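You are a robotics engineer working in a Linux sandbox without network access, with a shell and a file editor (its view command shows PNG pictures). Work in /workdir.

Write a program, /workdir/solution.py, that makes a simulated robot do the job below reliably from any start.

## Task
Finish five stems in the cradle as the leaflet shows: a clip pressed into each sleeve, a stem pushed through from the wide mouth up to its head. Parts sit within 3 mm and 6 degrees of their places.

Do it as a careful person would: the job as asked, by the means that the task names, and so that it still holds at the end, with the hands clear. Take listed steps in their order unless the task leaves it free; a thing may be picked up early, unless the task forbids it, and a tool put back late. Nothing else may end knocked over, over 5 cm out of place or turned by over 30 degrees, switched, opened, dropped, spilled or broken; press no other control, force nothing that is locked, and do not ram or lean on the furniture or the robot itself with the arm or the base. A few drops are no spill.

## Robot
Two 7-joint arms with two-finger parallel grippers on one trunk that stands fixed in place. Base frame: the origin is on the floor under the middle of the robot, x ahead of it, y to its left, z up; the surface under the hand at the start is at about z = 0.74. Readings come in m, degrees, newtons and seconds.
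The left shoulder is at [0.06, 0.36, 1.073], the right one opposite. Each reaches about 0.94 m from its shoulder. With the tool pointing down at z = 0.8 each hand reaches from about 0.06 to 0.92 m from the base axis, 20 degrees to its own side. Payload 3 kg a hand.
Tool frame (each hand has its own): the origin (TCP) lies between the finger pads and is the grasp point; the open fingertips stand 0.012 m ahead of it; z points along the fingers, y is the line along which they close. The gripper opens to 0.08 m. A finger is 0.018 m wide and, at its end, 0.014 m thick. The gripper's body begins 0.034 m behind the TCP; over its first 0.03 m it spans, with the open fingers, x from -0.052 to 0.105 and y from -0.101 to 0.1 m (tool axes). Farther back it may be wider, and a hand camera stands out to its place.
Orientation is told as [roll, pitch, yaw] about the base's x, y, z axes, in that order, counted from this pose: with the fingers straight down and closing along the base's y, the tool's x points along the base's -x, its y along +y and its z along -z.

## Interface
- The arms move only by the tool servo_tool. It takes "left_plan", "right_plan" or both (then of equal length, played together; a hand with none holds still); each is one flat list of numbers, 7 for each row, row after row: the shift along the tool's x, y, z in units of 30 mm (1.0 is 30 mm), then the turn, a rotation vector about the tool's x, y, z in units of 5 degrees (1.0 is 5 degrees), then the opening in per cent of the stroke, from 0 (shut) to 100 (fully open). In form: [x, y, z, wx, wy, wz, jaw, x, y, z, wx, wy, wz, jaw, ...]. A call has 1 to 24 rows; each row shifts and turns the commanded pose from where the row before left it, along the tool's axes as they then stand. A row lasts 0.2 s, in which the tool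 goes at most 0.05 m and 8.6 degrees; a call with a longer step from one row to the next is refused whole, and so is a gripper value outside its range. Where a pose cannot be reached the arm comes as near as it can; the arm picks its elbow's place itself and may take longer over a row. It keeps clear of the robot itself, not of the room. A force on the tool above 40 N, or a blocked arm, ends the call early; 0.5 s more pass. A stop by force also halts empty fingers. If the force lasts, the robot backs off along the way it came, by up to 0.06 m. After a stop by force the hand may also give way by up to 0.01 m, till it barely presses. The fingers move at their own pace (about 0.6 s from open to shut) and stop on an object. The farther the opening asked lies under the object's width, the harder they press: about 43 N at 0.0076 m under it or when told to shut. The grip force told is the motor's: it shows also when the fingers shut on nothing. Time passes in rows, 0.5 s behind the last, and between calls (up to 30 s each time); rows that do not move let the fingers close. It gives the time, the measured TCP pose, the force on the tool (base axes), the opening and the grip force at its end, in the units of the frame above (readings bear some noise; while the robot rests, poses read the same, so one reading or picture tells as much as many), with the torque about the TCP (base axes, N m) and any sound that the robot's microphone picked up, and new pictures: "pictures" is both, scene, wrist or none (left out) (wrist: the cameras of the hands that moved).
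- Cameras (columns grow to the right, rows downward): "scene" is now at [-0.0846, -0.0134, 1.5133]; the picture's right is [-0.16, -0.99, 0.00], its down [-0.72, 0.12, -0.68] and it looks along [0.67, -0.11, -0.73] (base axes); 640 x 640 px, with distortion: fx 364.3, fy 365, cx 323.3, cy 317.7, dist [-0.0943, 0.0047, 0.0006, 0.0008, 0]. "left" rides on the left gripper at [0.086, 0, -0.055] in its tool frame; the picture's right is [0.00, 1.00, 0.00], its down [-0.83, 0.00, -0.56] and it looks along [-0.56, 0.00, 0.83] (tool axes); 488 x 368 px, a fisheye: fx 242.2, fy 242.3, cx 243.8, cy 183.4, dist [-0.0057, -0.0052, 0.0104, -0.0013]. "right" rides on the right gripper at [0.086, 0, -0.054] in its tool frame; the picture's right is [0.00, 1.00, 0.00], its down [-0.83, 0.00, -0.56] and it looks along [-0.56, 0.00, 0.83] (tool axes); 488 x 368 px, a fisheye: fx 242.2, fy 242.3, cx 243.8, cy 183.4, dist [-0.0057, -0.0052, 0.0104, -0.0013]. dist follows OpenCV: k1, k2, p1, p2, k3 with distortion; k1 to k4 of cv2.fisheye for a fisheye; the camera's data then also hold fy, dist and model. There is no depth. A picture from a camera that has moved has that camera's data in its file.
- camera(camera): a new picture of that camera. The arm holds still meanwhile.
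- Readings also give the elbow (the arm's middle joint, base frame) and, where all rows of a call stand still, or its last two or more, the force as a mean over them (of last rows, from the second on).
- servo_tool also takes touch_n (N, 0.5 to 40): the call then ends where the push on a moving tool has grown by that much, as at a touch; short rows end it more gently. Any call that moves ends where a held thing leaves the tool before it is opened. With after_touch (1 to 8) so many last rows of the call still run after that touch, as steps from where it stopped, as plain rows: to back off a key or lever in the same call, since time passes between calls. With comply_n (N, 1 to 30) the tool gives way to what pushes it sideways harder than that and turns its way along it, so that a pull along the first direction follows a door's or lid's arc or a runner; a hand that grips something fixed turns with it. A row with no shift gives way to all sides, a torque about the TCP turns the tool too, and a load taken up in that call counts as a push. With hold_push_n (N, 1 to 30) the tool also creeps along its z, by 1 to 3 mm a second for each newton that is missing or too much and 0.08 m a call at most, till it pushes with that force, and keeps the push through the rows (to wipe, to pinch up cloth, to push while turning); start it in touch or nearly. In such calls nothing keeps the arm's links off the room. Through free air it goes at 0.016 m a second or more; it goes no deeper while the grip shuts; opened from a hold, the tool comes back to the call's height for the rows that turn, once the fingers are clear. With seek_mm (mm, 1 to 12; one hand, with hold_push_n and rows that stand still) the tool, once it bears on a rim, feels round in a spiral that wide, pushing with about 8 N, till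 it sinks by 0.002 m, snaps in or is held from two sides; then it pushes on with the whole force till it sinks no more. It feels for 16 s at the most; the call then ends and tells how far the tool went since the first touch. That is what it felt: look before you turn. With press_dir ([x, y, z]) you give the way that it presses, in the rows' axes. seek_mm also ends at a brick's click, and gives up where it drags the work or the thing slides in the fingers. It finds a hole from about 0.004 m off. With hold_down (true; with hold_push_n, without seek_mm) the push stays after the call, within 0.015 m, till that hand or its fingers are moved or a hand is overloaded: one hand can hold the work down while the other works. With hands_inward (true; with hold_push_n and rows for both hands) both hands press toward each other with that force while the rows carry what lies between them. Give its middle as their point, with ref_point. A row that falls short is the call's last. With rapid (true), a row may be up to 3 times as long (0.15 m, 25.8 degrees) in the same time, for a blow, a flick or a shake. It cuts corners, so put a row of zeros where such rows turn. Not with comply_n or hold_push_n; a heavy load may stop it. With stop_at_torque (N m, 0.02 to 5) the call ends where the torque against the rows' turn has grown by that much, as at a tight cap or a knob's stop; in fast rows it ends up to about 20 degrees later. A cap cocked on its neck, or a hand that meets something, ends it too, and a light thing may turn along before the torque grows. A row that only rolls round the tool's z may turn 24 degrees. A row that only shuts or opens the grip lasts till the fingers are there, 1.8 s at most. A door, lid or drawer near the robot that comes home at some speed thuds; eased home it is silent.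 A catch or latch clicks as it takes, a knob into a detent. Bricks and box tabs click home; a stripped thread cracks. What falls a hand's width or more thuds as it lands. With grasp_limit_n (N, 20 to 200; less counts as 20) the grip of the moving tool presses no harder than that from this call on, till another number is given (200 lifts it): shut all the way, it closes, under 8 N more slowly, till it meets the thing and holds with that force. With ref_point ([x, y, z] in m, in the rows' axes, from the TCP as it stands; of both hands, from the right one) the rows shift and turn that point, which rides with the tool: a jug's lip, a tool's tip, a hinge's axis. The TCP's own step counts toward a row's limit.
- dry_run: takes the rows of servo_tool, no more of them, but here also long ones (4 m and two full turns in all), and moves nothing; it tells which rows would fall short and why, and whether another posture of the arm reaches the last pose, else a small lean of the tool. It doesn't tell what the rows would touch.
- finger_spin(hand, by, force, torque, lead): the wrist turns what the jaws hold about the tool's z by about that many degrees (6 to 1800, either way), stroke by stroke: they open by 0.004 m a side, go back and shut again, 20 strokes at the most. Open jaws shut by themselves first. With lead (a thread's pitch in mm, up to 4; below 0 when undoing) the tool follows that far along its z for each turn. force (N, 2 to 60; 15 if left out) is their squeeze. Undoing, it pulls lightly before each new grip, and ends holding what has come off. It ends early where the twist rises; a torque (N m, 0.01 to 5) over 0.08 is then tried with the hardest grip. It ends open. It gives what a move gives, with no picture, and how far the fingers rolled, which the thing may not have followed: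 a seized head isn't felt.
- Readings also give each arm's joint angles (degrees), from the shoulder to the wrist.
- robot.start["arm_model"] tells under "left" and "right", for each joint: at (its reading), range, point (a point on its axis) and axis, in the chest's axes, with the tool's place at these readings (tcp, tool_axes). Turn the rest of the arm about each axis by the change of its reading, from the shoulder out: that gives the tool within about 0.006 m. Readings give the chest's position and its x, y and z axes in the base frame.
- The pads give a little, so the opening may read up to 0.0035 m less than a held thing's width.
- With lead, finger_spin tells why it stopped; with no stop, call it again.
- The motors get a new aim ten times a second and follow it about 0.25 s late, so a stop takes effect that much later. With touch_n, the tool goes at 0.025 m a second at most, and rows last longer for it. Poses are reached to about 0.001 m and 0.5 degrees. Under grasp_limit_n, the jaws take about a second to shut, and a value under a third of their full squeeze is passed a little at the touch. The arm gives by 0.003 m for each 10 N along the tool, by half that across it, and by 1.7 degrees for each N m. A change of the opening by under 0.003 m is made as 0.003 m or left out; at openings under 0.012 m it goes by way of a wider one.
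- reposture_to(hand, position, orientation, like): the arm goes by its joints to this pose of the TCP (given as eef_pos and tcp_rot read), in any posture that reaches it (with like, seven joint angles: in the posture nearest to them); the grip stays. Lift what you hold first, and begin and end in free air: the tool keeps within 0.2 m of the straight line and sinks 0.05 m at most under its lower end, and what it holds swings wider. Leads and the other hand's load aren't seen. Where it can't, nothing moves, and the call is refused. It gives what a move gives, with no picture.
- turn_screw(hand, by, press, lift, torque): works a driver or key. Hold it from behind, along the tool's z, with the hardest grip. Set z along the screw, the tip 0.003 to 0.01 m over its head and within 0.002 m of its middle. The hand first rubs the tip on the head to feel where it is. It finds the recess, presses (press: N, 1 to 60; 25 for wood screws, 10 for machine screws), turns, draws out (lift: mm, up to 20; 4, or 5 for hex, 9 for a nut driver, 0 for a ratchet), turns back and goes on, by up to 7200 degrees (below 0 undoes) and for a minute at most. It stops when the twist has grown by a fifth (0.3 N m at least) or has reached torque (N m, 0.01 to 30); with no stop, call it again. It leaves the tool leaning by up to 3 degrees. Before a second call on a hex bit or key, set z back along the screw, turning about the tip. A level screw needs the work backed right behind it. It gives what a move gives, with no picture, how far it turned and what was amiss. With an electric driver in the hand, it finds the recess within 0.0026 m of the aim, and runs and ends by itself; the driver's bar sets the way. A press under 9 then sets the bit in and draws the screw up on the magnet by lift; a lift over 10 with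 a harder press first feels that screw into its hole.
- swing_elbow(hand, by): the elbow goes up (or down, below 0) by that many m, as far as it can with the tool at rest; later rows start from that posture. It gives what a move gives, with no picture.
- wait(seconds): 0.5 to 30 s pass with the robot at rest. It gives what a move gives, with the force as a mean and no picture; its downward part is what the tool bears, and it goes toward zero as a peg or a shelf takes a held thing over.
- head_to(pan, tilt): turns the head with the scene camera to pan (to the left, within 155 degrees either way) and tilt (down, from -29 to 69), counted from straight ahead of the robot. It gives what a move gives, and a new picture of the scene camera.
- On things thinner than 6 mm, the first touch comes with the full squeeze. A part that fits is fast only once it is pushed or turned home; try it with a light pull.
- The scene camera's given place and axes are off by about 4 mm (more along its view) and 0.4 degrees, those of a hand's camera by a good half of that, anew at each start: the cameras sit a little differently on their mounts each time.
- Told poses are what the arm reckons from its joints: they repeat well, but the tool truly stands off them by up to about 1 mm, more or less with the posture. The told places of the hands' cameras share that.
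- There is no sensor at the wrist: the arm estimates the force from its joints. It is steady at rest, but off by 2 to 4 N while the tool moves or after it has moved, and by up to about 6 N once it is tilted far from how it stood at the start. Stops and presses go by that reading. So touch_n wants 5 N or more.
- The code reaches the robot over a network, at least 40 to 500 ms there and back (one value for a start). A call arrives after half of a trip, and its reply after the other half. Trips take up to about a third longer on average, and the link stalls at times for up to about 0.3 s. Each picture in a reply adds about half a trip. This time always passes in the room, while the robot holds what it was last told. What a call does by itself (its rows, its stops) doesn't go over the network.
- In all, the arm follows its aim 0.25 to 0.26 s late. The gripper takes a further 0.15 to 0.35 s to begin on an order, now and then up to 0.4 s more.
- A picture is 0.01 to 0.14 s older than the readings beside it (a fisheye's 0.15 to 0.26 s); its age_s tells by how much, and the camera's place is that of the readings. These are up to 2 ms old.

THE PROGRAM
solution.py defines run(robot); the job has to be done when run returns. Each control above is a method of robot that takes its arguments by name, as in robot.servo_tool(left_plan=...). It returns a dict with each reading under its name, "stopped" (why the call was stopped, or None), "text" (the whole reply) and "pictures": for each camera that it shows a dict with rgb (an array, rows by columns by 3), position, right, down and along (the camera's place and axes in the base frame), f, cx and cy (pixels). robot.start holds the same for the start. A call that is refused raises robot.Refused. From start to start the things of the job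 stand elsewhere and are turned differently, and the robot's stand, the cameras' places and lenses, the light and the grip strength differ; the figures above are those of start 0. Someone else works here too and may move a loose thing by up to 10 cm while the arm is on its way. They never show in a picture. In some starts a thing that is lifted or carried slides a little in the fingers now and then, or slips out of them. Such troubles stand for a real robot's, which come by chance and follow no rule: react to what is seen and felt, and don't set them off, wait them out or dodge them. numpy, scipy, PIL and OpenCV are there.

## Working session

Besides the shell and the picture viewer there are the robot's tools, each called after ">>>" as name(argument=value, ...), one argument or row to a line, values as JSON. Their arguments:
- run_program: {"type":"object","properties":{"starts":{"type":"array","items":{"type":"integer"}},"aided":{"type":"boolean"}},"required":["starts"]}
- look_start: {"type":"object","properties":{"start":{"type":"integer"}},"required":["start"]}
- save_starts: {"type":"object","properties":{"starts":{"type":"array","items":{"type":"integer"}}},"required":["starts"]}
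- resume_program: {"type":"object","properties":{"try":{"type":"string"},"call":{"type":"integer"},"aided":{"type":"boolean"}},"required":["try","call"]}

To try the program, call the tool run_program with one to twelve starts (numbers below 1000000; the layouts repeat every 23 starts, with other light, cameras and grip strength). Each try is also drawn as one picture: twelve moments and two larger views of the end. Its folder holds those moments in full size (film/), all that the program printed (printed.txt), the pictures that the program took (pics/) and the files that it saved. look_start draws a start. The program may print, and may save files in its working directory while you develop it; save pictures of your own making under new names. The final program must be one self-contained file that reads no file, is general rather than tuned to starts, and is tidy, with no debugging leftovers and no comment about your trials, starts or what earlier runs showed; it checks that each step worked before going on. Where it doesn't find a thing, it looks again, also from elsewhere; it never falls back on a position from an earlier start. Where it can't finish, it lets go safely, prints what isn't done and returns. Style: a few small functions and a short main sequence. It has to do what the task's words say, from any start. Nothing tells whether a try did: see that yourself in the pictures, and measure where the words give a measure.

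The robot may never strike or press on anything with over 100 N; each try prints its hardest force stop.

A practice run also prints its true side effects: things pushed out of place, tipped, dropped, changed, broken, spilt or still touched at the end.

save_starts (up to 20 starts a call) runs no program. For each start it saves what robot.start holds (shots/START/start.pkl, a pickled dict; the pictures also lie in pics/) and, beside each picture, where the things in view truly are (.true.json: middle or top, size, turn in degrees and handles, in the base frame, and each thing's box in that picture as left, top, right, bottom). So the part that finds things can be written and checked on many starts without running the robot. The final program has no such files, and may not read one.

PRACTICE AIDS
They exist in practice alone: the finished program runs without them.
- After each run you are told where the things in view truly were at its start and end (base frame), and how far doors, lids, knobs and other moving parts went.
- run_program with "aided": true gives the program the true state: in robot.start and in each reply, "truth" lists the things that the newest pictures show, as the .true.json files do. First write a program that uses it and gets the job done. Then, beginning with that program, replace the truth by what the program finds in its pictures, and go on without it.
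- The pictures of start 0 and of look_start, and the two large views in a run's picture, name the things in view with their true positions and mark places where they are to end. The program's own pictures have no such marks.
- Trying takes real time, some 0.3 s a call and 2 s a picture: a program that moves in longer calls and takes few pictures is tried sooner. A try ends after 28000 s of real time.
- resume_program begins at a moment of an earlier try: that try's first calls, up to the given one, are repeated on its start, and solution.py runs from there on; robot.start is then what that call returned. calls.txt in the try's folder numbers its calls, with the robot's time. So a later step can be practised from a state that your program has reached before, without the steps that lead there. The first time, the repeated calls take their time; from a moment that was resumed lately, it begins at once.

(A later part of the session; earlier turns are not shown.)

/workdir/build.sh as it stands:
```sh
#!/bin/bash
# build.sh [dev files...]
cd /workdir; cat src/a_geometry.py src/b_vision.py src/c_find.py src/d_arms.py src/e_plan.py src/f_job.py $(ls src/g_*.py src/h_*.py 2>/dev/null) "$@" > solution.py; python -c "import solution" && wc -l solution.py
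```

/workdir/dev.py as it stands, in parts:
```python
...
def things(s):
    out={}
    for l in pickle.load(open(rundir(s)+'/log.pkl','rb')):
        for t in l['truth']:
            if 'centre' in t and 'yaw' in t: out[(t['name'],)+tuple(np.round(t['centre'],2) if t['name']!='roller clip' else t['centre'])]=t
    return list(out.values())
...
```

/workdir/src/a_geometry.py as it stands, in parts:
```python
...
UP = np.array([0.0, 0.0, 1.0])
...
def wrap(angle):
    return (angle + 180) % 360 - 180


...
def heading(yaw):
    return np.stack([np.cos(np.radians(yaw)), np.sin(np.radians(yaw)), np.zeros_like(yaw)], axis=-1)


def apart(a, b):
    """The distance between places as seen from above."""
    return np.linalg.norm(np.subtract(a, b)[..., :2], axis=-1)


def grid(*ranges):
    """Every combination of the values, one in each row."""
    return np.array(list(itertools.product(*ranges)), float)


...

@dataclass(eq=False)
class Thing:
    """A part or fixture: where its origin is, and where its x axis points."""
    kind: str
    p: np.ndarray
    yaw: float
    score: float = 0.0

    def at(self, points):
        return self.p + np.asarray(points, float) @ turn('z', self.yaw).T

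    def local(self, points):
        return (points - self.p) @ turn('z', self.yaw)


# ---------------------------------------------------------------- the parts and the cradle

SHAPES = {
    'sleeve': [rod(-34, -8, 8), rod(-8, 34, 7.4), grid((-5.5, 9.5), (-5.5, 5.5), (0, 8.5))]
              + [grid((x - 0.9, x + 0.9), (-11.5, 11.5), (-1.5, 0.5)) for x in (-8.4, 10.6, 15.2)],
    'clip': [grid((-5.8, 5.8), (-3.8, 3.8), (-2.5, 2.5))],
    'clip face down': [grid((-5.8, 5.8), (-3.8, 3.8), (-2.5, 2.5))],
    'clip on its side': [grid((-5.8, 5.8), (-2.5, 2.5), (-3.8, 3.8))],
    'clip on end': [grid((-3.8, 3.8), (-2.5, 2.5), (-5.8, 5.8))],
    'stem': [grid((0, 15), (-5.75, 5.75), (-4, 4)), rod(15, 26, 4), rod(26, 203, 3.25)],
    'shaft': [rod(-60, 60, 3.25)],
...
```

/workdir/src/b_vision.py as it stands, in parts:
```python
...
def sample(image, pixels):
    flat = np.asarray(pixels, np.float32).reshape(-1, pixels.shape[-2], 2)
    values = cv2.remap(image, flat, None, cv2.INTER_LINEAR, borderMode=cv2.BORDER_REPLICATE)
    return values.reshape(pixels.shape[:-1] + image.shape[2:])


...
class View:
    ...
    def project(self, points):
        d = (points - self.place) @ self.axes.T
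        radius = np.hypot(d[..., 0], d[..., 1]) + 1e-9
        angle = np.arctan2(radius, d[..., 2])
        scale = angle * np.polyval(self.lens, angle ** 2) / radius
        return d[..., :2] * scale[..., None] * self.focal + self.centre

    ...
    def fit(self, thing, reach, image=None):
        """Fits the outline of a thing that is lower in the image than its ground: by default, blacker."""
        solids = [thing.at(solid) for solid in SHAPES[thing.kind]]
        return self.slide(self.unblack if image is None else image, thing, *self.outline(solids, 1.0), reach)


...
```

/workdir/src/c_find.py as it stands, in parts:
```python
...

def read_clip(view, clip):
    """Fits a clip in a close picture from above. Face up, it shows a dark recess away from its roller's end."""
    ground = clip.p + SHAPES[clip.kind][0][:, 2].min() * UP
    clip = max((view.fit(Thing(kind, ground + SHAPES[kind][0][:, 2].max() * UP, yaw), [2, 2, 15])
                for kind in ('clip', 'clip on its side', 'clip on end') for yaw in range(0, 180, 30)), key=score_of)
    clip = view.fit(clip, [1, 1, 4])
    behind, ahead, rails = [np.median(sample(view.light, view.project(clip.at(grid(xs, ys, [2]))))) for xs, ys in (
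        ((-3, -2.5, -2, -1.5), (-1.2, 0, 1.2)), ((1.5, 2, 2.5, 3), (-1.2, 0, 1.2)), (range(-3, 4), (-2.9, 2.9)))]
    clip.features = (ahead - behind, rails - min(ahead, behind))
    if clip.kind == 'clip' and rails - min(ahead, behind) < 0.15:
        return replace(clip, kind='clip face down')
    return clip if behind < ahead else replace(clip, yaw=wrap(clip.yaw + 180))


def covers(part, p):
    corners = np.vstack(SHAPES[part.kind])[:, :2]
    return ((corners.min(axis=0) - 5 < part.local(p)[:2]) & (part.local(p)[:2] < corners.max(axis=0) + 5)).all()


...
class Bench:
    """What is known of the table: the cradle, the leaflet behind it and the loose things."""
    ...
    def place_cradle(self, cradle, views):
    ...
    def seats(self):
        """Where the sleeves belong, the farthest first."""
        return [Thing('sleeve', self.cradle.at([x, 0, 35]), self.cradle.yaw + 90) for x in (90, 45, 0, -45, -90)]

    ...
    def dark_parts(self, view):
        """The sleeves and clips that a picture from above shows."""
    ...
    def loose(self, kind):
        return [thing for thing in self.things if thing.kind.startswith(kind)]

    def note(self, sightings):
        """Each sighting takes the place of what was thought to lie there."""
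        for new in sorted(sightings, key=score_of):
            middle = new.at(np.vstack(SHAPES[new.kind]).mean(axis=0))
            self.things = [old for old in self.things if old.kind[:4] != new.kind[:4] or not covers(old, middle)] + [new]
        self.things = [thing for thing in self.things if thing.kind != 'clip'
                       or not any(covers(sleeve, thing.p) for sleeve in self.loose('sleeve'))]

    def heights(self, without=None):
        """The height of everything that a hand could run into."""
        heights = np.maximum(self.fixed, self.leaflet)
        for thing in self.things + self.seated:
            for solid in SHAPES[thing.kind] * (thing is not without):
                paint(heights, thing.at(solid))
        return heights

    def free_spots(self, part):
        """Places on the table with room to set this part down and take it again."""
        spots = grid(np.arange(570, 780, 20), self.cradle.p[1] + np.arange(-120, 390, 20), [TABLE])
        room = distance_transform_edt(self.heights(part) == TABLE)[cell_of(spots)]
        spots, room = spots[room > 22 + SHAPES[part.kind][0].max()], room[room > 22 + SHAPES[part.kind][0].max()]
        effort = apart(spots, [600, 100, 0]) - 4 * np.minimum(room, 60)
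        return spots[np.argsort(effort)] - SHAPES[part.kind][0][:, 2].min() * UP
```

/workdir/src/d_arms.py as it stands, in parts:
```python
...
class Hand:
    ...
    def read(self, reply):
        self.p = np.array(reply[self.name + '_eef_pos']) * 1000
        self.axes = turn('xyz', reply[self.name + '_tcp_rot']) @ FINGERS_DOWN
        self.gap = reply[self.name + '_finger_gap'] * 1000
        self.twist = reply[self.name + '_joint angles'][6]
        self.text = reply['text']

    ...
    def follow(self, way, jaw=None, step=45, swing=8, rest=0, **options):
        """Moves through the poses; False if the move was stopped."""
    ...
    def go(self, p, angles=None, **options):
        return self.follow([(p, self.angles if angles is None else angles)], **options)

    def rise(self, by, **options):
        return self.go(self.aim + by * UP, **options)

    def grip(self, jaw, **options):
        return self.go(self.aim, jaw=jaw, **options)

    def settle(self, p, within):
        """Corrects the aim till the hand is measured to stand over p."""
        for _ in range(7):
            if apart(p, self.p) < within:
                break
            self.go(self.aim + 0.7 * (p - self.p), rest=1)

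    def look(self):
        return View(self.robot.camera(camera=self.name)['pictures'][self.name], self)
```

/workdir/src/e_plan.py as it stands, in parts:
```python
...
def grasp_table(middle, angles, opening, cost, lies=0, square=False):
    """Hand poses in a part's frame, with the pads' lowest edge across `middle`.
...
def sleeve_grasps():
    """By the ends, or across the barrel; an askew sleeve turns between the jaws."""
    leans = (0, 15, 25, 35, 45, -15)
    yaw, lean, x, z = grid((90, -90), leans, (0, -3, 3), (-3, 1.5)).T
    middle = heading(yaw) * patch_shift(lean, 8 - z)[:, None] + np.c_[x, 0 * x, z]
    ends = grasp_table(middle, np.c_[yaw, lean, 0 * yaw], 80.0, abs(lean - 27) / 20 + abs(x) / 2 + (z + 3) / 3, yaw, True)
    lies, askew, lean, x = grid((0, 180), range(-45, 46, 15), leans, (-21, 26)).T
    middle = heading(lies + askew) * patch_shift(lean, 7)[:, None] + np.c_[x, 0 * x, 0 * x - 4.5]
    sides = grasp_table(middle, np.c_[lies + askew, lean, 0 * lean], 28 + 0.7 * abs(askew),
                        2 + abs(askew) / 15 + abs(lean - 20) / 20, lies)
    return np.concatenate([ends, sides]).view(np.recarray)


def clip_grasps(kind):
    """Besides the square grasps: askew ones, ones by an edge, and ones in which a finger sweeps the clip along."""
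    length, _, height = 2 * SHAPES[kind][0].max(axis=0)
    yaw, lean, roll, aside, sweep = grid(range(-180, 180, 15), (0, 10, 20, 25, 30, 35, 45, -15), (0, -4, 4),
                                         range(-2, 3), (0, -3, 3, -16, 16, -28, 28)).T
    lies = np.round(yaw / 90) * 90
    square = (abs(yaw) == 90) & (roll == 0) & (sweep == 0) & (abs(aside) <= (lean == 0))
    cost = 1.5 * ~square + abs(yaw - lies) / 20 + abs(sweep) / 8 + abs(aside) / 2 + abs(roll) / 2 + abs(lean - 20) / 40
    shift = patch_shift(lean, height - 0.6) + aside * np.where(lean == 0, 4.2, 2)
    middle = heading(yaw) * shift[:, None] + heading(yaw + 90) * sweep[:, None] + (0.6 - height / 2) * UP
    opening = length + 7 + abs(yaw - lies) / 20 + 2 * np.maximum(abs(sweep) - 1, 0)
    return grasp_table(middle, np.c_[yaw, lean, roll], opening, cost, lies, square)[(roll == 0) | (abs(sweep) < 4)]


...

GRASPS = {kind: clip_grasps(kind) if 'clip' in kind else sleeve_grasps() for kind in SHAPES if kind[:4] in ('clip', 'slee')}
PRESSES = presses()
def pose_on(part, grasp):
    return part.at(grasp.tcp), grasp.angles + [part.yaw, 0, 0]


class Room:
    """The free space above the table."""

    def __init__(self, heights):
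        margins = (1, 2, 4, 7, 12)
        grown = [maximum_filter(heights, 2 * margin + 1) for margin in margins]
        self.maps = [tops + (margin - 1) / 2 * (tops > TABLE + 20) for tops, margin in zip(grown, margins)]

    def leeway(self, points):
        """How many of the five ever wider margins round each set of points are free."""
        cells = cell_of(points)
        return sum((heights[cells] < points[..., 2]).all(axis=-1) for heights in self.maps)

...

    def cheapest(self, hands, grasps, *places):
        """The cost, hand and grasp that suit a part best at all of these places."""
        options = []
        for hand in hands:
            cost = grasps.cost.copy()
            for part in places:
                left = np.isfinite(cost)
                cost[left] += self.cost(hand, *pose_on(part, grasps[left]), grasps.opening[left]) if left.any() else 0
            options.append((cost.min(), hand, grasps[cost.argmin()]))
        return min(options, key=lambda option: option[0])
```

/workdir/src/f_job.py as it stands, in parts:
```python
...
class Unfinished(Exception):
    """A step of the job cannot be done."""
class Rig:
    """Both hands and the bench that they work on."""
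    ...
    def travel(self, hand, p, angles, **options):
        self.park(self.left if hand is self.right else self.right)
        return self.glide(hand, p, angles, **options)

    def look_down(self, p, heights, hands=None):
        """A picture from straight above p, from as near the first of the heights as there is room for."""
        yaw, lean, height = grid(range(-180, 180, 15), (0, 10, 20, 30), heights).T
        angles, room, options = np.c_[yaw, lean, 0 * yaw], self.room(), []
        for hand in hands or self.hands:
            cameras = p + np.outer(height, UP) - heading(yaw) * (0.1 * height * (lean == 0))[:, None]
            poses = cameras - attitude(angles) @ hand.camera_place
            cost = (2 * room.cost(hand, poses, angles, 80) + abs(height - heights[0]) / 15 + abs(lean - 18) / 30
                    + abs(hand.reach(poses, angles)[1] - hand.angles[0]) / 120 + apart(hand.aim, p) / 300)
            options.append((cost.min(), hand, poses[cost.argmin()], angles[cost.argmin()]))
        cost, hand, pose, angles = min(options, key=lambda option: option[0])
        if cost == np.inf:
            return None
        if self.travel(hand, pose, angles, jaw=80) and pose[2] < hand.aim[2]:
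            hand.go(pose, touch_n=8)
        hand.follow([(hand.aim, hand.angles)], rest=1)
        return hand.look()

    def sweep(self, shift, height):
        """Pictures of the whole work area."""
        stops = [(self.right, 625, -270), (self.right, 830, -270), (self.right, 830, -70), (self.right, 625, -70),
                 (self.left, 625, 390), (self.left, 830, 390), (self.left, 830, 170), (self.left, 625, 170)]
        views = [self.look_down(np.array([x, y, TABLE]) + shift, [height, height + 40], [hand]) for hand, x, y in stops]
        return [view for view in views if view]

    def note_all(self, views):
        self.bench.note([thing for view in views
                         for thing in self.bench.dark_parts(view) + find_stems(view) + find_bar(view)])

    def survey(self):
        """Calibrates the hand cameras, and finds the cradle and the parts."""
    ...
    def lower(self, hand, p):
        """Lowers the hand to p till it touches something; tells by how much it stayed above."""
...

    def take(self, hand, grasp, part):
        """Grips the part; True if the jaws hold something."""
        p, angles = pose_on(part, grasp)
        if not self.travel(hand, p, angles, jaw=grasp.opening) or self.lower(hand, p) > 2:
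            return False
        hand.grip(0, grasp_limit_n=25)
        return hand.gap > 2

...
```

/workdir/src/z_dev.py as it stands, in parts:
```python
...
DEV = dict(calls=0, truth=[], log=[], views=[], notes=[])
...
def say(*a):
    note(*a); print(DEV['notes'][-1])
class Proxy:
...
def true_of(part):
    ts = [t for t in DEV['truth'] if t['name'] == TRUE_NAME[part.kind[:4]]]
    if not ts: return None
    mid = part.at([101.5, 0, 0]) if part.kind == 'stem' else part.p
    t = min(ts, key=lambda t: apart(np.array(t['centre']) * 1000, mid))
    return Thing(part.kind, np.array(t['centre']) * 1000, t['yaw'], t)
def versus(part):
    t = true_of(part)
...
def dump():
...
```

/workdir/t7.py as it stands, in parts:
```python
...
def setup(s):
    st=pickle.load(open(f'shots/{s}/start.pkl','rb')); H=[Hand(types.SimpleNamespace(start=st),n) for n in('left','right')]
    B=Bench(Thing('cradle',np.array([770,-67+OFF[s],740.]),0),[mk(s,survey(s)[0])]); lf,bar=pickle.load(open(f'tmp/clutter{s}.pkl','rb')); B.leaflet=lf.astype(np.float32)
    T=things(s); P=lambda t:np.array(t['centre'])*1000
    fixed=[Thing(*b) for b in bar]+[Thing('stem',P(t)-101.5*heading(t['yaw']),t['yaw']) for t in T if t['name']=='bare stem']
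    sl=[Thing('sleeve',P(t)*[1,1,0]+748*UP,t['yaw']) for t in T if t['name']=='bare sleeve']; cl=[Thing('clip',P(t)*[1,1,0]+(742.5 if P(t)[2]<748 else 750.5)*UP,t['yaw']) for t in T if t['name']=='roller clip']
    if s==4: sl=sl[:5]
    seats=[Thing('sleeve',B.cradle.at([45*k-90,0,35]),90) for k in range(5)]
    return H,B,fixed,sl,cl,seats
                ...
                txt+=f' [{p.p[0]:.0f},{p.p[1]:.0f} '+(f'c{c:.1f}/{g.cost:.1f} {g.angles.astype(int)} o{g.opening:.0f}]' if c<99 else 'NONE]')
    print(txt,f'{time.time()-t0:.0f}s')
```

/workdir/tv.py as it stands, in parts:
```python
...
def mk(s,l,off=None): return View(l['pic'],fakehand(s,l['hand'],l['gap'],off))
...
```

```bash
cd /workdir && python - <<'EOF'
s=open('src/c_find.py').read()
a=s.index('def read_clip'); b=s.index('def covers(')
s=s[:a]+'''def read_clip(view, seen, yaw):
    """Fits a clip in a close picture. Face up, it shows a dark recess away from its roller's end."""
    flat, upright = [max((view.fit(Thing(kind, seen.p + rise * UP, yaw + spin), [2, 2, 15]) for spin in range(-75, 90, 30)),
                         key=score_of) for kind, rise in (('clip', 0), ('clip on its side', 1.3))]
    behind, ahead, rails = [np.median(sample(view.light, view.project(flat.at(grid(xs, ys, [2]))))) for xs, ys in (
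        ((-3, -2.5, -2, -1.5), (-1.2, 0, 1.2)), ((1.5, 2, 2.5, 3), (-1.2, 0, 1.2)), (range(-3, 4), (-2.9, 2.9)))]
    if min(rails - min(ahead, behind), abs(ahead - behind)) > 0.15:
        return flat if behind < ahead else replace(flat, yaw=wrap(flat.yaw + 180))
    return max(replace(flat, kind='clip face down'), upright, key=score_of)


'''+s[b:]
open('src/c_find.py','w').write(s)
s=open('src/a_geometry.py').read()
s=s.replace("""    'clip on end': [grid((-3.8, 3.8), (-2.5, 2.5), (-5.8, 5.8))],
""","")
open('src/a_geometry.py','w').write(s)
s=open('src/f_job.py').read()
a=s.index('    def take(')
s=s[:a].rstrip()+'\n'
open('src/f_job.py','w').write(s)
s=open('src/e_plan.py').read()
s=s.replace('''GRASPS = {''','''def tip_grasps(kind, lean, shift):
    """A clip that is taken by its ends at one lean and let go at the other falls on its next face."""
    yaw = np.array([90.0] if 'side' in kind else [90.0, -90.0])
    middle = heading(yaw) * shift + (0.6 + SHAPES[kind][0][:, 2].min()) * UP
    return grasp_table(middle, np.c_[yaw, 0 * yaw + lean, 0 * yaw], 19.0, 0, yaw)


GRASPS = {''')
a=s.index('    def cheapest(')
s=s[:a]+'''    def cheapest(self, hands, part, *stages):
        """The best move of a part. Each stage is a table of grasps and the place where the hand takes them up."""
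        moves = []
        for hand in hands:
            cost = stages[0][0].cost + self.doubt * np.random.random(len(stages[0][0]))
            for grasps, place in stages:
                left = np.isfinite(cost)
                if left.any():
                    cost[left] += self.cost(hand, *pose_on(place, grasps[left]), grasps.opening[left])
            best = cost.argmin()
            start, end = [pose_on(place, grasps[best]) for grasps, place in (stages[0], stages[-1])]
            moves.append(Move(cost[best], hand, stages[0][0][best], part, stages[-1][1], start, end))
        return min(moves, key=cost_of)
'''
s=s.replace('''class Room:
    """The free space above the table."""

    def __init__(self, heights):
''','''@dataclass(eq=False)
class Move:
    """A way to bring a part to a goal: the hand, its grasp, and its poses at both ends."""
    cost: float
    hand: Hand
    grasp: np.record
    part: Thing
    goal: Thing
    start: tuple
    end: tuple


def cost_of(move):
    return move.cost


class Room:
    """The free space above the table. After failures, doubt makes the choice among grasps vary."""

    def __init__(self, heights, doubt=0):
        self.doubt = doubt
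''')
s+='''
    def straight(self, hands, part, goals):
        """The best move that finishes with a part: to a goal, the first ones rather, or else over on its next face."""
        if part.kind not in ('sleeve', 'clip'):
            move = self.cheapest(hands, part, (tip_grasps(part.kind, -22, -7), part), (tip_grasps(part.kind, 47, 6), part))
            return replace(move, goal=replace(part, kind='clip on its side', yaw=move.end[1][0] - 90))
        square = GRASPS[part.kind][GRASPS[part.kind].square]
        moves = [self.cheapest(hands, part, (square, part), (square, goal)) for goal in goals]
        return min(moves, key=lambda move: move.cost + goals.index(move.goal))

    def aside(self, hands, part, goals, spots):
        """The best move to a free spot from which the part can go straight on."""
        pick = self.cheapest(hands[:1], part, (GRASPS[part.kind], part))
        moves = []
        for spot, yaw in itertools.product(spots * (pick.cost < np.inf), range(0, 360, 30)):
            p, angles = pose_on(Thing(part.kind, spot, yaw + pick.grasp.lies - pick.grasp.angles[0]), pick.grasp)
            risk = self.cost(pick.hand, p[None], angles[None], pick.grasp.opening)[0]
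            if risk < 2:
                goal = Thing(part.kind, spot, yaw)
                onward = min(self.straight(hands, goal, goals).cost, 6)
                moves.append(replace(pick, cost=pick.cost + risk + onward, goal=goal, end=(p, angles)))
        return min(moves, key=cost_of, default=replace(pick, cost=np.inf))
'''
open('src/e_plan.py','w').write(s)
EOF
cat > src/g_steps.py <<'EOF'


# ---------------------------------------------------------------- sleeves and clips

def pocket_of(sleeve):
    return Thing('clip', sleeve.at([2.1, 0, 10.5]), sleeve.yaw)


def inspect(rig, part, hands=None):
    """Looks closely at a part. Gives it as it lies now (None if it is gone) and the hand that saw it."""
    bench, kind = rig.bench, part.kind.split()[0]
    for _ in range(3):
        view = rig.look_down(part.p, [80, 95, 110, 130, 160, 200] if kind == 'clip' else [160, 190, 230], hands)
        bench.things = [thing for thing in bench.things if thing is not part]
        near = [seen for seen in (bench.dark_parts(view) if view else []) if seen.kind == kind and apart(seen.p, part.p) < 45]
        if not near:
            break
        seen = min(near, key=lambda seen: apart(seen.p, part.p) - 30 * seen.score)
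        moved = apart(seen.p, part.p)
        part = read_clip(view, seen, part.yaw) if kind == 'clip' else seen
        if part.score < 0.3:
            break
        bench.note([part])
        if moved < 12:
            return part, view.hand
    rig.note_all(filter(None, [rig.look_down(part.p, [230, 270])]))
    return None, None


def plan(rig, part, goals, hands, doubt):
    """The next move for a part: straight on if that is safe enough, else to a better place."""
    room = Room(rig.bench.heights(part), doubt)
    move = room.straight(hands, part, goals)
    if move.cost < 4:
        return move
    spots = list(rig.bench.free_spots(part)[:60:6])
    aside = [room.aside([hand] + [other for other in rig.hands if other is not hand], part, goals, spots) for hand in hands]
    return min(aside + [replace(move, cost=move.cost + 2)], key=cost_of)


def take(rig, move):
    """Grips the part and lifts it; True if the jaws hold something."""
    hand, (p, angles) = move.hand, move.start
    if not rig.travel(hand, p, angles, jaw=move.grasp.opening) or rig.lower(hand, p) > 2:
        return False
    hand.grip(0, grasp_limit_n=25)
    hand.rise(25, step=10)
    if hand.gap > 3:
        rig.bench.things.remove(move.part)
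    return hand.gap > 3


def let_go(hand):
    hand.grip(min(hand.gap + 13, 80))
    hand.rise(20, step=10)


def fetch(rig, kind, goals):
    """Gets a part into a hand that can set it in one of the goals, moving it about first if need be."""
    bench, doubt, part = rig.bench, 0, None
    for attempt in range(20):
        if not bench.loose(kind):
            rig.note_all(rig.sweep(np.array([45, 100, 0]) * (-1) ** attempt, 190))
            continue
        part, seer = inspect(rig, part if part in bench.things else max(bench.loose(kind), key=score_of))
        move = part and plan(rig, part, goals, rig.hands, doubt)
        if part and move.hand is not seer:
            part, seer = inspect(rig, part, [move.hand])
            move = part and plan(rig, part, goals, [seer], doubt)
        if not part:
            continue
        if move.cost == np.inf or not take(rig, move):
            doubt, part = doubt + 1, None
        elif move.goal in goals:
            return move
        else:
            rig.travel(move.hand, *move.end)
            rig.lower(move.hand, move.end[0])
            let_go(move.hand)
            part = move.goal
            bench.note([part])
    raise Unfinished(f'no {kind} could be taken')


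def in_hand(view, move):
    """The held part as the picture shows it; the jaws have centred it, so it can only be off to their side."""
    held = replace(move.goal, p=move.goal.p + view.tcp - move.end[0])
    return view.fit(held, [0, 5, 0])


def seat_sleeve(rig, seats):
    """Sets a sleeve in one of the empty seats; gives that seat if it is seen to lie there properly."""
    move = fetch(rig, 'sleeve', seats)
    hand, seat = move.hand, move.goal
    rig.travel(hand, *move.end)
    hand.rest()
    view = hand.look()
    held = in_hand(view, move)
    rig.lower(hand, view.tcp + seat.p - held.p)
    let_go(hand)
    hand.rest()
    sleeve = hand.look().fit(seat, [5, 5, 6])
    if sleeve.score > 0.45 and apart(sleeve.p, seat.p) < 3 and abs(wrap(sleeve.yaw - seat.yaw)) < 4:
        rig.bench.seated.append(sleeve)
        return seat
    return None


def press_clip(rig, pockets):
    """Sets a clip in one of the empty pockets and presses it home; gives that pocket if it snapped in."""
    move = fetch(rig, 'clip', pockets)
    hand, (p, angles) = move.hand, move.end
    rig.travel(hand, p + heading(angles[0]) * (22 - 29 * np.tan(np.radians(53 - angles[1]))), angles)
    hand.rest()
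    view = hand.look()
    sleeve = min(rig.bench.seated, key=lambda sleeve: apart(sleeve.p, move.goal.p))
    pocket, held = pocket_of(view.fit(sleeve, [3, 3, 2])), in_hand(view, move)
    rig.lower(hand, view.tcp + pocket.p - held.p)
    let_go(hand)
    hand.grip(0)
    tip = grasp_table(2.5 * UP, np.array([angles - [pocket.yaw, 0, 0]]), 0.0, 0)[0]
    rig.lower(hand, pose_on(pocket, tip)[0])
    hand.rise(-14, touch_n=18, step=1)
    snapped = 'snap' in hand.text
    hand.rise(25, step=10)
    if snapped:
        rig.bench.seated.append(pocket)
        return move.goal
    return None


def fill(rig, places, step, name):
    """Repeats a step till every place is filled."""
    empty = list(places)
    for _ in range(len(places) + 5):
        done = step(rig, empty)
        empty = [place for place in empty if place is not done]
        if not empty:
            return
    raise Unfinished(f'{len(empty)} {name} not in place')
EOF
python - <<'EOF'
s=open('/workdir/src/d_arms.py').read()
s=s.replace('''    def settle(''','''    def rest(self):
        self.go(self.aim, rest=1)

    def settle(''')
open('/workdir/src/d_arms.py','w').write(s)
s=open('/workdir/src/f_job.py').read()
s=s.replace("hand.follow([(hand.aim, hand.angles)], rest=1)","hand.rest()")
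open('/workdir/src/f_job.py','w').write(s)
EOF
cat >> src/z_dev.py <<'EOF'
def traced(name, describe, loud=False, tag=None):
    f = globals()[name]
    def g(*a, **k):
        if tag: DEV['tag'] = tag(*a)
        t0 = time.time(); r = f(*a, **k); (say if loud else note)('##', name, describe(r, *a), f'{time.time() - t0:.0f}s'); 
        if tag: DEV['tag'] = None
        return r
    globals()[name] = g
traced('inspect', lambda r, rig, part, *a: versus(r[0]) + ' ' + r[1].name if r[0] else f'GONE {part.kind} {part.p} {part.score:.2f}', tag=lambda rig, part, *a: part.kind[:4])
traced('plan', lambda m, rig, part, goals, *a: f'{m.cost:.1f} {m.hand.name} {m.grasp.angles} o{m.grasp.opening:.0f} -> {"GOAL" if m.goal in goals else m.goal.kind} {m.goal.p} {m.goal.yaw:.0f}')
traced('take', lambda r, rig, m: f'{r} gap {m.hand.gap:.1f}')
traced('in_hand', lambda r, view, m: versus(r) + f' shift {m.goal.local(r.p - view.tcp + m.end[0])}')
traced('seat_sleeve', lambda r, rig, seats: versus(rig.bench.seated[-1]) + f' true {true_of(r) and true_of(r).p}' if r else 'FAILED')
traced('press_clip', lambda r, rig, ps: 'snap %s' % r.p if r else 'FAILED')
EOF
cat > src/x2.py <<'EOF'

def run(robot):
    robot = Proxy(robot); t0 = time.time()
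    try:
        rig = Rig(robot)
        rig.survey(); B = rig.bench
        note('## cradle', B.cradle.p, B.cradle.yaw, {k: len(B.loose(k)) for k in ('sleeve', 'clip', 'stem', 'bar')})
        fill(rig, B.seats(), seat_sleeve, 'sleeves'); say('sleeves done', int(time.time() - t0))
        fill(rig, [pocket_of(s) for s in sorted(B.seated, key=lambda s: -s.p[0])], press_clip, 'clips'); say('clips done', int(time.time() - t0))
        rig.look_down(B.cradle.p, [170, 200])
    except Unfinished as e:
        say('Not done:', e)
    finally:
        dump()
EOF
./build.sh src/z_dev.py src/x2.py
```

```text
1003 solution.py
```

>>> run_program(
  starts=[3],
  aided=true,
)

```text
start 3: the program crashed; ended at 72 s after 33 calls; force stops 0; side effects: none; picture: runs/021_start3/film.png
truly, at the start (base frame, m): bare sleeve middle [0.741, 0.37, 0.748], turned -170.0 degrees; bare stem middle [0.741, -0.073, 0.755], turned -9.0 degrees; bare sleeve middle [0.606, 0.259, 0.748], turned 20.0 degrees; bare stem middle [0.733, -0.108, 0.755], turned -11.0 degrees; bare sleeve middle [0.669, 0.428, 0.748], turned -99.0 degrees; bare stem middle [0.726, -0.143, 0.755], turned -12.0 degrees; bare sleeve middle [0.652, 0.321, 0.748], turned 165.0 degrees; bare stem middle [0.719, -0.178, 0.755], turned -13.0 degrees; bare sleeve middle [0.79, 0.259, 0.748], turned 165.0 degrees; bare stem middle [0.712, -0.213, 0.755], turned -15.0 degrees; tied white cord middle [0.57, -0.086, 0.745]; tied white cord middle [0.562, -0.121, 0.744]; tied white cord middle [0.577, -0.055, 0.745]; tied white cord middle [0.554, -0.155, 0.743]; tied white cord middle [0.547, -0.186, 0.742]; clip bar middle [0.597, 0.083, 0.746], turned -90.0 degrees
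truly, at the end (base frame, m): bare sleeve middle [0.741, 0.37, 0.748], turned -170.0 degrees; bare stem middle [0.741, -0.073, 0.755], turned -9.0 degrees; bare sleeve middle [0.692, 0.28, 0.748], turned 20.0 degrees; bare stem middle [0.733, -0.108, 0.755], turned -11.0 degrees; bare sleeve middle [0.669, 0.428, 0.748], turned -99.0 degrees; bare stem middle [0.726, -0.143, 0.755], turned -12.0 degrees; bare sleeve middle [0.652, 0.321, 0.748], turned 165.0 degrees; bare stem middle [0.719, -0.178, 0.755], turned -13.0 degrees; bare sleeve middle [0.79, 0.259, 0.748], turned 165.0 degrees; bare stem middle [0.712, -0.213, 0.755], turned -15.0 degrees; roller clip middle [0.808, 0.094, 0.75], turned 151.0 degrees; roller clip middle [0.636, 0.21, 0.742], turned -68.0 degrees; clip bar middle [0.597, 0.083, 0.746], turned -90.0 degrees; flat brown box lid flap middle [0.715, 0.513, 0.741], turned to 0.0 degrees (shut 90.0, open 0.0); tied white cord middle [0.577, -0.055, 0.745]; flat brown box right lid wing middle [0.614, 0.601, 0.741], turned to 0.0 degrees (shut 90.0, open 0.0)
truly, parts that move: flat brown box right lid wing turns from 90 (shut) to 0 (open) degrees: 0 at the start, 0 to 0 on the way, 0 at the end; white tip turns from 0 (shut) to 90 (open) degrees: -5 at the start, -5 to -5 on the way, -5 at the end; white tip turns from 0 (shut) to 90 (open) degrees: -5 at the start, -5 to -5 on the way, -5 at the end; white tip turns from 0 (shut) to 90 (open) degrees: 8 at the start, 8 to 8 on the way, 8 at the end; white tip turns from 0 (shut) to 90 (open) degrees: 3 at the start, 3 to 3 on the way, 3 at the end; white tip turns from 0 (shut) to 90 (open) degrees: -7 at the start, -7 to -7 on the way, -7 at the end; white tip turns from 0 (shut) to 90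 (open) degrees: 4 at the start, 4 to 4 on the way, 4 at the end; flat brown box lid flap turns from 90 (shut) to 0 (open) degrees: 0 at the start, 0 to 0 on the way, 0 at the end
Traceback (most recent call last):
  File "solution.py", line 997, in run
    fill(rig, B.seats(), seat_sleeve, 'sleeves'); say('sleeves done', int(time.time() - t0))
    ~~~~^^^^^^^^^^^^^^^^^^^^^^^^^^^^^^^^^^^^^^^^
  File "solution.py", line 927, in fill
    done = step(rig, empty)
  File "solution.py", line 980, in g
    t0 = time.time(); r = f(*a, **k); (say if loud else note)('##', name, describe(r, *a), f'{time.time() - t0:.0f}s');
                          ~^^^^^^^^^
  File "solution.py", line 884, in seat_sleeve
    move = fetch(rig, 'sleeve', seats)
  File "solution.py", line 857, in fetch
    move = part and plan(rig, part, goals, rig.hands, doubt)
                    ~~~~^^^^^^^^^^^^^^^^^^^^^^^^^^^^^^^^^^^^
  File "solution.py", line 980, in g
    t0 = time.time(); r = f(*a, **k); (say if loud else note)('##', name, describe(r, *a), f'{time.time() - t0:.0f}s');
                          ~^^^^^^^^^
  File "solution.py", line 828, in plan
    aside = [room.aside([hand] + [other for other in rig.hands if other is not hand], part, goals, spots) for hand in hands]
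             ~~~~~~~~~~^^^^^^^^^^^^^^^^^^^^^^^^^^^^^^^^^^^^^^^^^^^^^^^^^^^^^^^^^^^^^^^^^^^^^^^^^^^^^^^^^^
  File "solution.py", line 691, in aside
    for spot, yaw in itertools.product(spots * (pick.cost < np.inf), range(0, 360, 30)):
                                       ~~~~~~^~~~~~~~~~~~~~~~~~~~~~
TypeError: can't multiply sequence by non-int of type 'numpy.bool'
```

```bash
cd /workdir && sed -i 's/spots \* (pick.cost < np.inf)/spots if pick.cost < np.inf else []/' src/e_plan.py && cat > t11.py <<'EOF'
from t7 import *
exec(open('src/f_job.py').read()+open('src/g_steps.py').read(),globals())
for s in (map(int,sys.argv[1:]) if len(sys.argv)>1 else range(23)):
    H,B0,fixed,sl,cl,seats=setup(s); t0=time.time()
    rig=types.SimpleNamespace(bench=B0,hands=H); txt=f'{s:2d}'
    for parts,others,seated,goals in ((sl,sl+cl,[],B0.seats()),(cl,cl,seats,[pocket_of(x) for x in B0.seats()])):
        B0.things=fixed+others; B0.seated=seated; txt+=' |'
        for p in parts:
            m=plan(rig,p,goals,H,0)
            if m.goal in goals: txt+=f' G{goals.index(m.goal)}{m.hand.name[0]}{m.cost:.1f}'; goals.remove(m.goal)
            else:
                txt+=f' A{m.hand.name[0]}{m.cost:.1f}'
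                if m.cost<99:
                    B0.things.remove(p); p=m.goal; B0.things.append(p); m=plan(rig,p,goals,H,0)
                    if m.goal in goals: txt+=f'>G{goals.index(m.goal)}{m.hand.name[0]}{m.cost:.1f}'; goals.remove(m.goal)
                    else: txt+='>A'
            B0.things.remove(p)
    print(txt,f'{time.time()-t0:.0f}s')
EOF
python - <<'EOF'
s=open('/workdir/t7.py').read()
s=s.replace("B=Bench(Thing('cradle',np.array([770,-67+OFF[s],740.]),0),[mk(s,survey(s)[0])]);","B=Bench(); B.place_cradle(Thing('cradle',np.array([770,-67+OFF[s],740.]),0),[mk(s,survey(s)[0])]);")
open('/workdir/t7.py','w').write(s)
EOF
python t11.py
```

```text
Still running in the background as job /tmp/bash_jobs.1000/33d1794e7b49 (pid 3917).
```

```bash
cd /workdir && cat /tmp/bash_jobs.1000/33d1794e7b49/stdout /tmp/bash_jobs.1000/33d1794e7b49/stderr; kill -- -$(cat /tmp/bash_jobs.1000/33d1794e7b49/pid); timeout 200 python -m cProfile -s cumtime t11.py 3 | head -40
```

```text
{'sleeve': 240, 'clip': 12480, 'clip face down': 12480, 'clip on its side': 12480} 1008 282
 3 | Al6.1>A Al6.1>A Al6.1>A Al6.1>A Al6.1>A | Al7.4>A Al7.5>A Al6.4>A Al6.0>A Al6.4>A 26s
         11679521 function calls (10967173 primitive calls) in 26.973 seconds

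   Ordered by: cumulative time

   ncalls  tottime  percall  cumtime  percall filename:lineno(function)
    402/1    0.021    0.000   26.982   26.982 {built-in method builtins.exec}
        1    0.011    0.011   26.982   26.982 t11.py:1(<module>)
       20    0.002    0.000   25.958    1.298 <string>:123(plan)
       40    0.039    0.001   23.288    0.582 <string>:242(aside)
     9800    0.472    0.000   22.369    0.002 <string>:219(cheapest)
     1952    0.021    0.000   20.421    0.010 <string>:233(straight)
    36784    0.407    0.000   19.188    0.001 <string>:210(cost)
    26915    0.037    0.000    7.312    0.000 <string>:205(leeway)
    26915    0.203    0.000    6.126    0.000 {built-in method builtins.sum}
    36784    0.909    0.000    5.961    0.000 <string>:34(reach)
   161490    5.479    0.000    5.923    0.000 <string>:208(<genexpr>)
   141297    4.330    0.000    4.809    0.000 <string>:16(turn)
    26915    2.370    0.000    4.425    0.000 <string>:107(hand_points)
    63705    0.429    0.000    4.256    0.000 <string>:20(attitude)
    75904    0.243    0.000    2.313    0.000 <string>:176(pose_on)
    36784    0.528    0.000    1.765    0.000 numeric.py:1556(cross)
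       57    0.003    0.000    1.511    0.027 __init__.py:1(<module>)
    77589    0.353    0.000    1.365    0.000 <string>:61(at)
       40    0.017    0.000    1.351    0.034 <string>:431(heights)
     1665    1.219    0.001    1.294    0.001 <string>:354(paint)
       20    0.004    0.000    1.213    0.061 <string>:439(free_spots)
    28600    0.576    0.000    1.185    0.000 <string>:349(cell_of)
   110352    0.311    0.000    1.112    0.000 numeric.py:1482(moveaxis)
    93376    0.352    0.000    0.949    0.000 records.py:486(__getitem__)
1065508/466848    0.551    0.000    0.791    0.000 records.py:415(__getattribute__)
    492/1    0.003    0.000    0.765    0.765 <frozen importlib._bootstrap>:1349(_find_and_load)
    491/1    0.002    0.000    0.765    0.765 <frozen importlib._bootstrap>:1304(_find_and_load_unlocked)
    471/1    0.001    0.000    0.765    0.765 <frozen importlib._bootstrap>:911(_load_unlocked)
    383/1    0.002    0.000    0.765    0.765 <frozen importlib._bootstrap_external>:1017(exec_module)
   1167/3    0.002    0.000    0.765    0.255 <frozen importlib._bootstrap>:480(_call_with_frames_removed)
        1    0.000    0.000    0.764    0.764 t7.py:1(<module>)
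   220704    0.426    0.000    0.664    0.000 numeric.py:1420(normalize_axis_tuple)
        1    0.000    0.000    0.637    0.637 tv.py:1(<module>)
```

```bash
cd /workdir && python - <<'EOF'
s=open('src/e_plan.py').read()
s=s.replace('''        moves = [self.cheapest(hands, part, (square, part), (square, goal)) for goal in goals]
''','''        moves = [self.cheapest(hands, part, (square, part), (square, replace(goal, p=goal.p + 30 * UP))) for goal in goals]
        moves = [replace(move, goal=goal, end=pose_on(goal, move.grasp)) for move, goal in zip(moves, goals)]
''')
s=s.replace("abs(lean - 27) / 20 + abs(x) / 2 + (z + 3) / 3, yaw, True)","abs(lean - 27) / 20 + abs(x) / 2 + (z + 3) / 3,\n                       yaw, (lean > 20) & (x == 0))")
s=s.replace("square = (abs(yaw) == 90) & (roll == 0) & (sweep == 0) & (abs(aside) <= (lean == 0))","square = (abs(yaw) == 90) & (lean >= 20) & (roll == 0) & (aside == 0) & (sweep == 0)")
s=s.replace("cost = 1.5 * ~square + abs(yaw - lies) / 20 + abs(sweep) / 8 + abs(aside) / 2 + abs(roll) / 2 + abs(lean - 20) / 40","cost = abs(yaw - lies) / 20 + abs(sweep) / 8 + abs(aside) / 2 + abs(roll) / 2 + abs(lean - 22) / 30")
open('src/e_plan.py','w').write(s)
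EOF
timeout 500 python -u t11.py
```

```text
{'sleeve': 240, 'clip': 12480, 'clip face down': 12480, 'clip on its side': 12480} 1008 282
 0 | Al0.2>G0r0.1 G0l0.1 Al2.2>G0l0.1 G0l0.1 G0l0.1 | G1l0.1 G0r0.1 Ar3.0>G0r0.1 Al3.0>G0r0.1 Al3.0>G0r0.1 3s
 1 | G0l0.4 G0l0.1 Al0.7>G0l0.1 G0l0.1 Al0.2>G0l0.1 | G0l0.8 G0l0.1 Ar2.5>G0l0.1 Al2.9>G0r0.1 Al3.6>G0l0.1 2s
 2 | G0l0.1 Al5.3>G3l0.1 G0l0.1 G0l0.1 G0l0.1 | G0l1.3 G0l0.5 Al1.3>G1l0.1 G0r0.1 G0l1.3 1s
 3 | G0l0.1 G3l0.1 G0l0.1 G0l0.1 G0l0.1 | G0l3.1 Al1.7>G0l0.1 G0l0.5 G0l0.1 G0l0.5 1s
 4 | G0r0.1 G0l0.1 G0l0.1 Al3.4>G0r0.1 Al1.5>G0l0.1 | G0r0.1 Al0.1>G0r0.1 G0l0.1 Al1.2>G0r0.1 G0l0.5 2s
 5 | G0l0.1 Al1.7>G0r0.1 G0l0.1 G0l0.1 G0l0.1 | G0l0.1 G0l1.5 Al1.3>G2l0.1 G0l0.4 G0l0.1 1s
 6 | G0l0.1 G0l0.1 G2l0.1 Al0.2>G0l0.1 Al0.2>G0l0.1 | Al0.9>G4l0.1 G0l0.1 Alinf G0l0.1 Alinf 2s
 7 | G0l0.4 G0l0.5 Al1.5>G0r0.1 G0l1.3 G0l0.1 | G4l1.3 G0l0.8 G0l0.1 G0l0.1 Al5.2>G0r0.1 2s
 8 | G1l0.5 G0r0.1 Al0.6>G0r0.1 G0l1.6 G0l0.1 | G3r0.5 Al3.7>G0r0.1 Al3.7>G0r0.1 G0r0.1 Al0.5>G0r0.1 3s
 9 | G4l0.1 G0l0.1 Al1.5>G0l0.1 G0l0.1 Al2.1>G0l0.1 | Al2.3>G4l0.1 G0l0.1 Al4.5>G0r0.1 Al2.2>G0r0.1 Al3.0>G0r0.1 4s
10 | G1l0.5 G1l0.1 G1l0.1 G1l0.1 Al0.2>G0r0.1 | G0r0.1 G0l0.1 Ar0.9>G0r0.1 Al0.1>G0r0.1 Alinf 2s
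11 | G4l3.1 Al1.5>G0l0.1 Al0.2>G0r0.1 Al0.2>G0r0.1 G0l0.5 | G0l1.3 G0l0.5 G0r3.1 G1l0.5 G0l0.1 2s
12 | G1l0.1 Al0.2>G0r0.1 Al0.2>G0r0.1 Al1.9>G0r0.1 G0l0.1 | Al0.1>G0r0.1 G0l0.1 G0l0.7 G0l0.1 G0r0.8 3s
13 | G4l0.1 G0l1.6 G0l0.1 G0l0.1 G0l0.1 | Al0.5>G4l0.1 Ar4.5>G0l0.1 G0r0.1 G0l0.1 G0l0.1 2s
14 | G0l0.4 G0l0.1 G0l0.1 Al0.2>G0l0.1 Al2.4>G0l0.1 | Ar0.8>G0l0.4 G3r0.1 Al1.3>G0l0.1 G0l0.1 Ar3.7>G0l0.1 3s
15 | G0l0.1 Al1.5>G0l0.1 G2l0.1 G0l0.4 Al0.2>G0r0.1 | G0l0.5 G0l0.5 Al0.1>G0r0.1 G0l0.1 Al8.3>G0l0.1 2s
16 | G0l0.1 G0l0.1 G2l0.1 Al0.2>G0r0.1 G0l0.1 | G1r1.3 G1r3.1 G0l0.1 G0l0.1 G0l0.1 1s
17 | Al1.4>G0l0.1 Al3.2>G0r0.1 G0l0.1 G0l0.1 G0l0.1 | Al3.2>G4l0.1 Al0.5>G1l0.1 Al0.5>G1l0.1 G0l0.5 G0l0.1 4sTraceback (most recent call last):
  File "/workdir/t11.py", line 9, in <module>
    m=plan(rig,p,goals,H,0)
  File "<string>", line 126, in plan
  File "<string>", line 242, in straight
ValueError: min() iterable argument is empty
```

```bash
cd /workdir && ./build.sh src/z_dev.py src/x2.py
```

```text
1005 solution.py
```

>>> run_program(
  starts=[3],
  aided=true,
)

```text
start 3: the program ran to its end; ended at 1092 s after 577 calls; force stops 0; side effects: none; picture: runs/022_start3/film.png
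truly, at the start (base frame, m): bare sleeve middle [0.741, 0.37, 0.748], turned -170.0 degrees; bare stem middle [0.741, -0.073, 0.755], turned -9.0 degrees; bare sleeve middle [0.606, 0.259, 0.748], turned 20.0 degrees; bare stem middle [0.733, -0.108, 0.755], turned -11.0 degrees; bare sleeve middle [0.669, 0.428, 0.748], turned -99.0 degrees; bare stem middle [0.726, -0.143, 0.755], turned -12.0 degrees; bare sleeve middle [0.652, 0.321, 0.748], turned 165.0 degrees; bare stem middle [0.719, -0.178, 0.755], turned -13.0 degrees; bare sleeve middle [0.79, 0.259, 0.748], turned 165.0 degrees; bare stem middle [0.712, -0.213, 0.755], turned -15.0 degrees; tied white cord middle [0.57, -0.086, 0.745]; tied white cord middle [0.562, -0.121, 0.744]; tied white cord middle [0.577, -0.055, 0.745]; tied white cord middle [0.554, -0.155, 0.743]; tied white cord middle [0.547, -0.186, 0.742]; clip bar middle [0.597, 0.083, 0.746], turned -90.0 degrees
truly, at the end (base frame, m): bare sleeve middle [0.725, 0.034, 0.776], turned 91.0 degrees; bare stem middle [0.707, 0.325, 0.755], turned 157.0 degrees; bare sleeve middle [0.68, 0.034, 0.776], turned 90.0 degrees; bare stem middle [0.791, 0.187, 0.763], turned 88.0 degrees; bare sleeve middle [0.77, 0.033, 0.776], turned 91.0 degrees; bare stem middle [0.847, 0.211, 0.759], turned 88.0 degrees; bare sleeve middle [0.86, 0.033, 0.776], turned 90.0 degrees; bare stem middle [0.87, 0.2, 0.766], turned 90.0 degrees; bare sleeve middle [0.815, 0.033, 0.776], turned 90.0 degrees; bare stem middle [0.907, 0.133, 0.744], turned 90.0 degrees; roller clip middle [0.737, 0.127, 0.75], turned -12.0 degrees; roller clip middle [0.859, 0.036, 0.789], turned 89.0 degrees; roller clip middle [0.814, 0.036, 0.786], turned 90.0 degrees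; stem rest middle [0.678, 0.373, 0.746], turned 90.0 degrees; white tip middle [0.797, 0.299, 0.744], turned to -10.5 degrees (shut 0.0, open 90.0); white tip middle [0.61, 0.376, 0.748], turned to -53.4 degrees (shut 0.0, open 90.0)
truly, parts that move: flat brown box right lid wing turns from 90 (shut) to 0 (open) degrees: 0 at the start, 0 to 0 on the way, 0 at the end; white tip turns from 0 (shut) to 90 (open) degrees: -5 at the start, -10.5 to 4 on the way, -10.5 at the end; white tip turns from 0 (shut) to 90 (open) degrees: -5 at the start, -5 to -5 on the way, -5 at the end; white tip turns from 0 (shut) to 90 (open) degrees: 8 at the start, 8 to 8 on the way, 8 at the end; white tip turns from 0 (shut) to 90 (open) degrees: 3 at the start, 3 to 3 on the way, 3 at the end; white tip turns from 0 (shut) to 90 (open) degrees: -7 at the start, -7 to -7 on the way, -7 at the end; white tip turns from 0 (shut) to 90 (open) degrees: 4 at the start, 4 to 4 on the way, 4 at the end; flat brown box lid flap turns from 90 (shut) to 0 (open) degrees: 0 at the start, 0 to 0 on the way, 0 at the end
[210] sleeves done 403
[577] Not done: no clip could be taken
```

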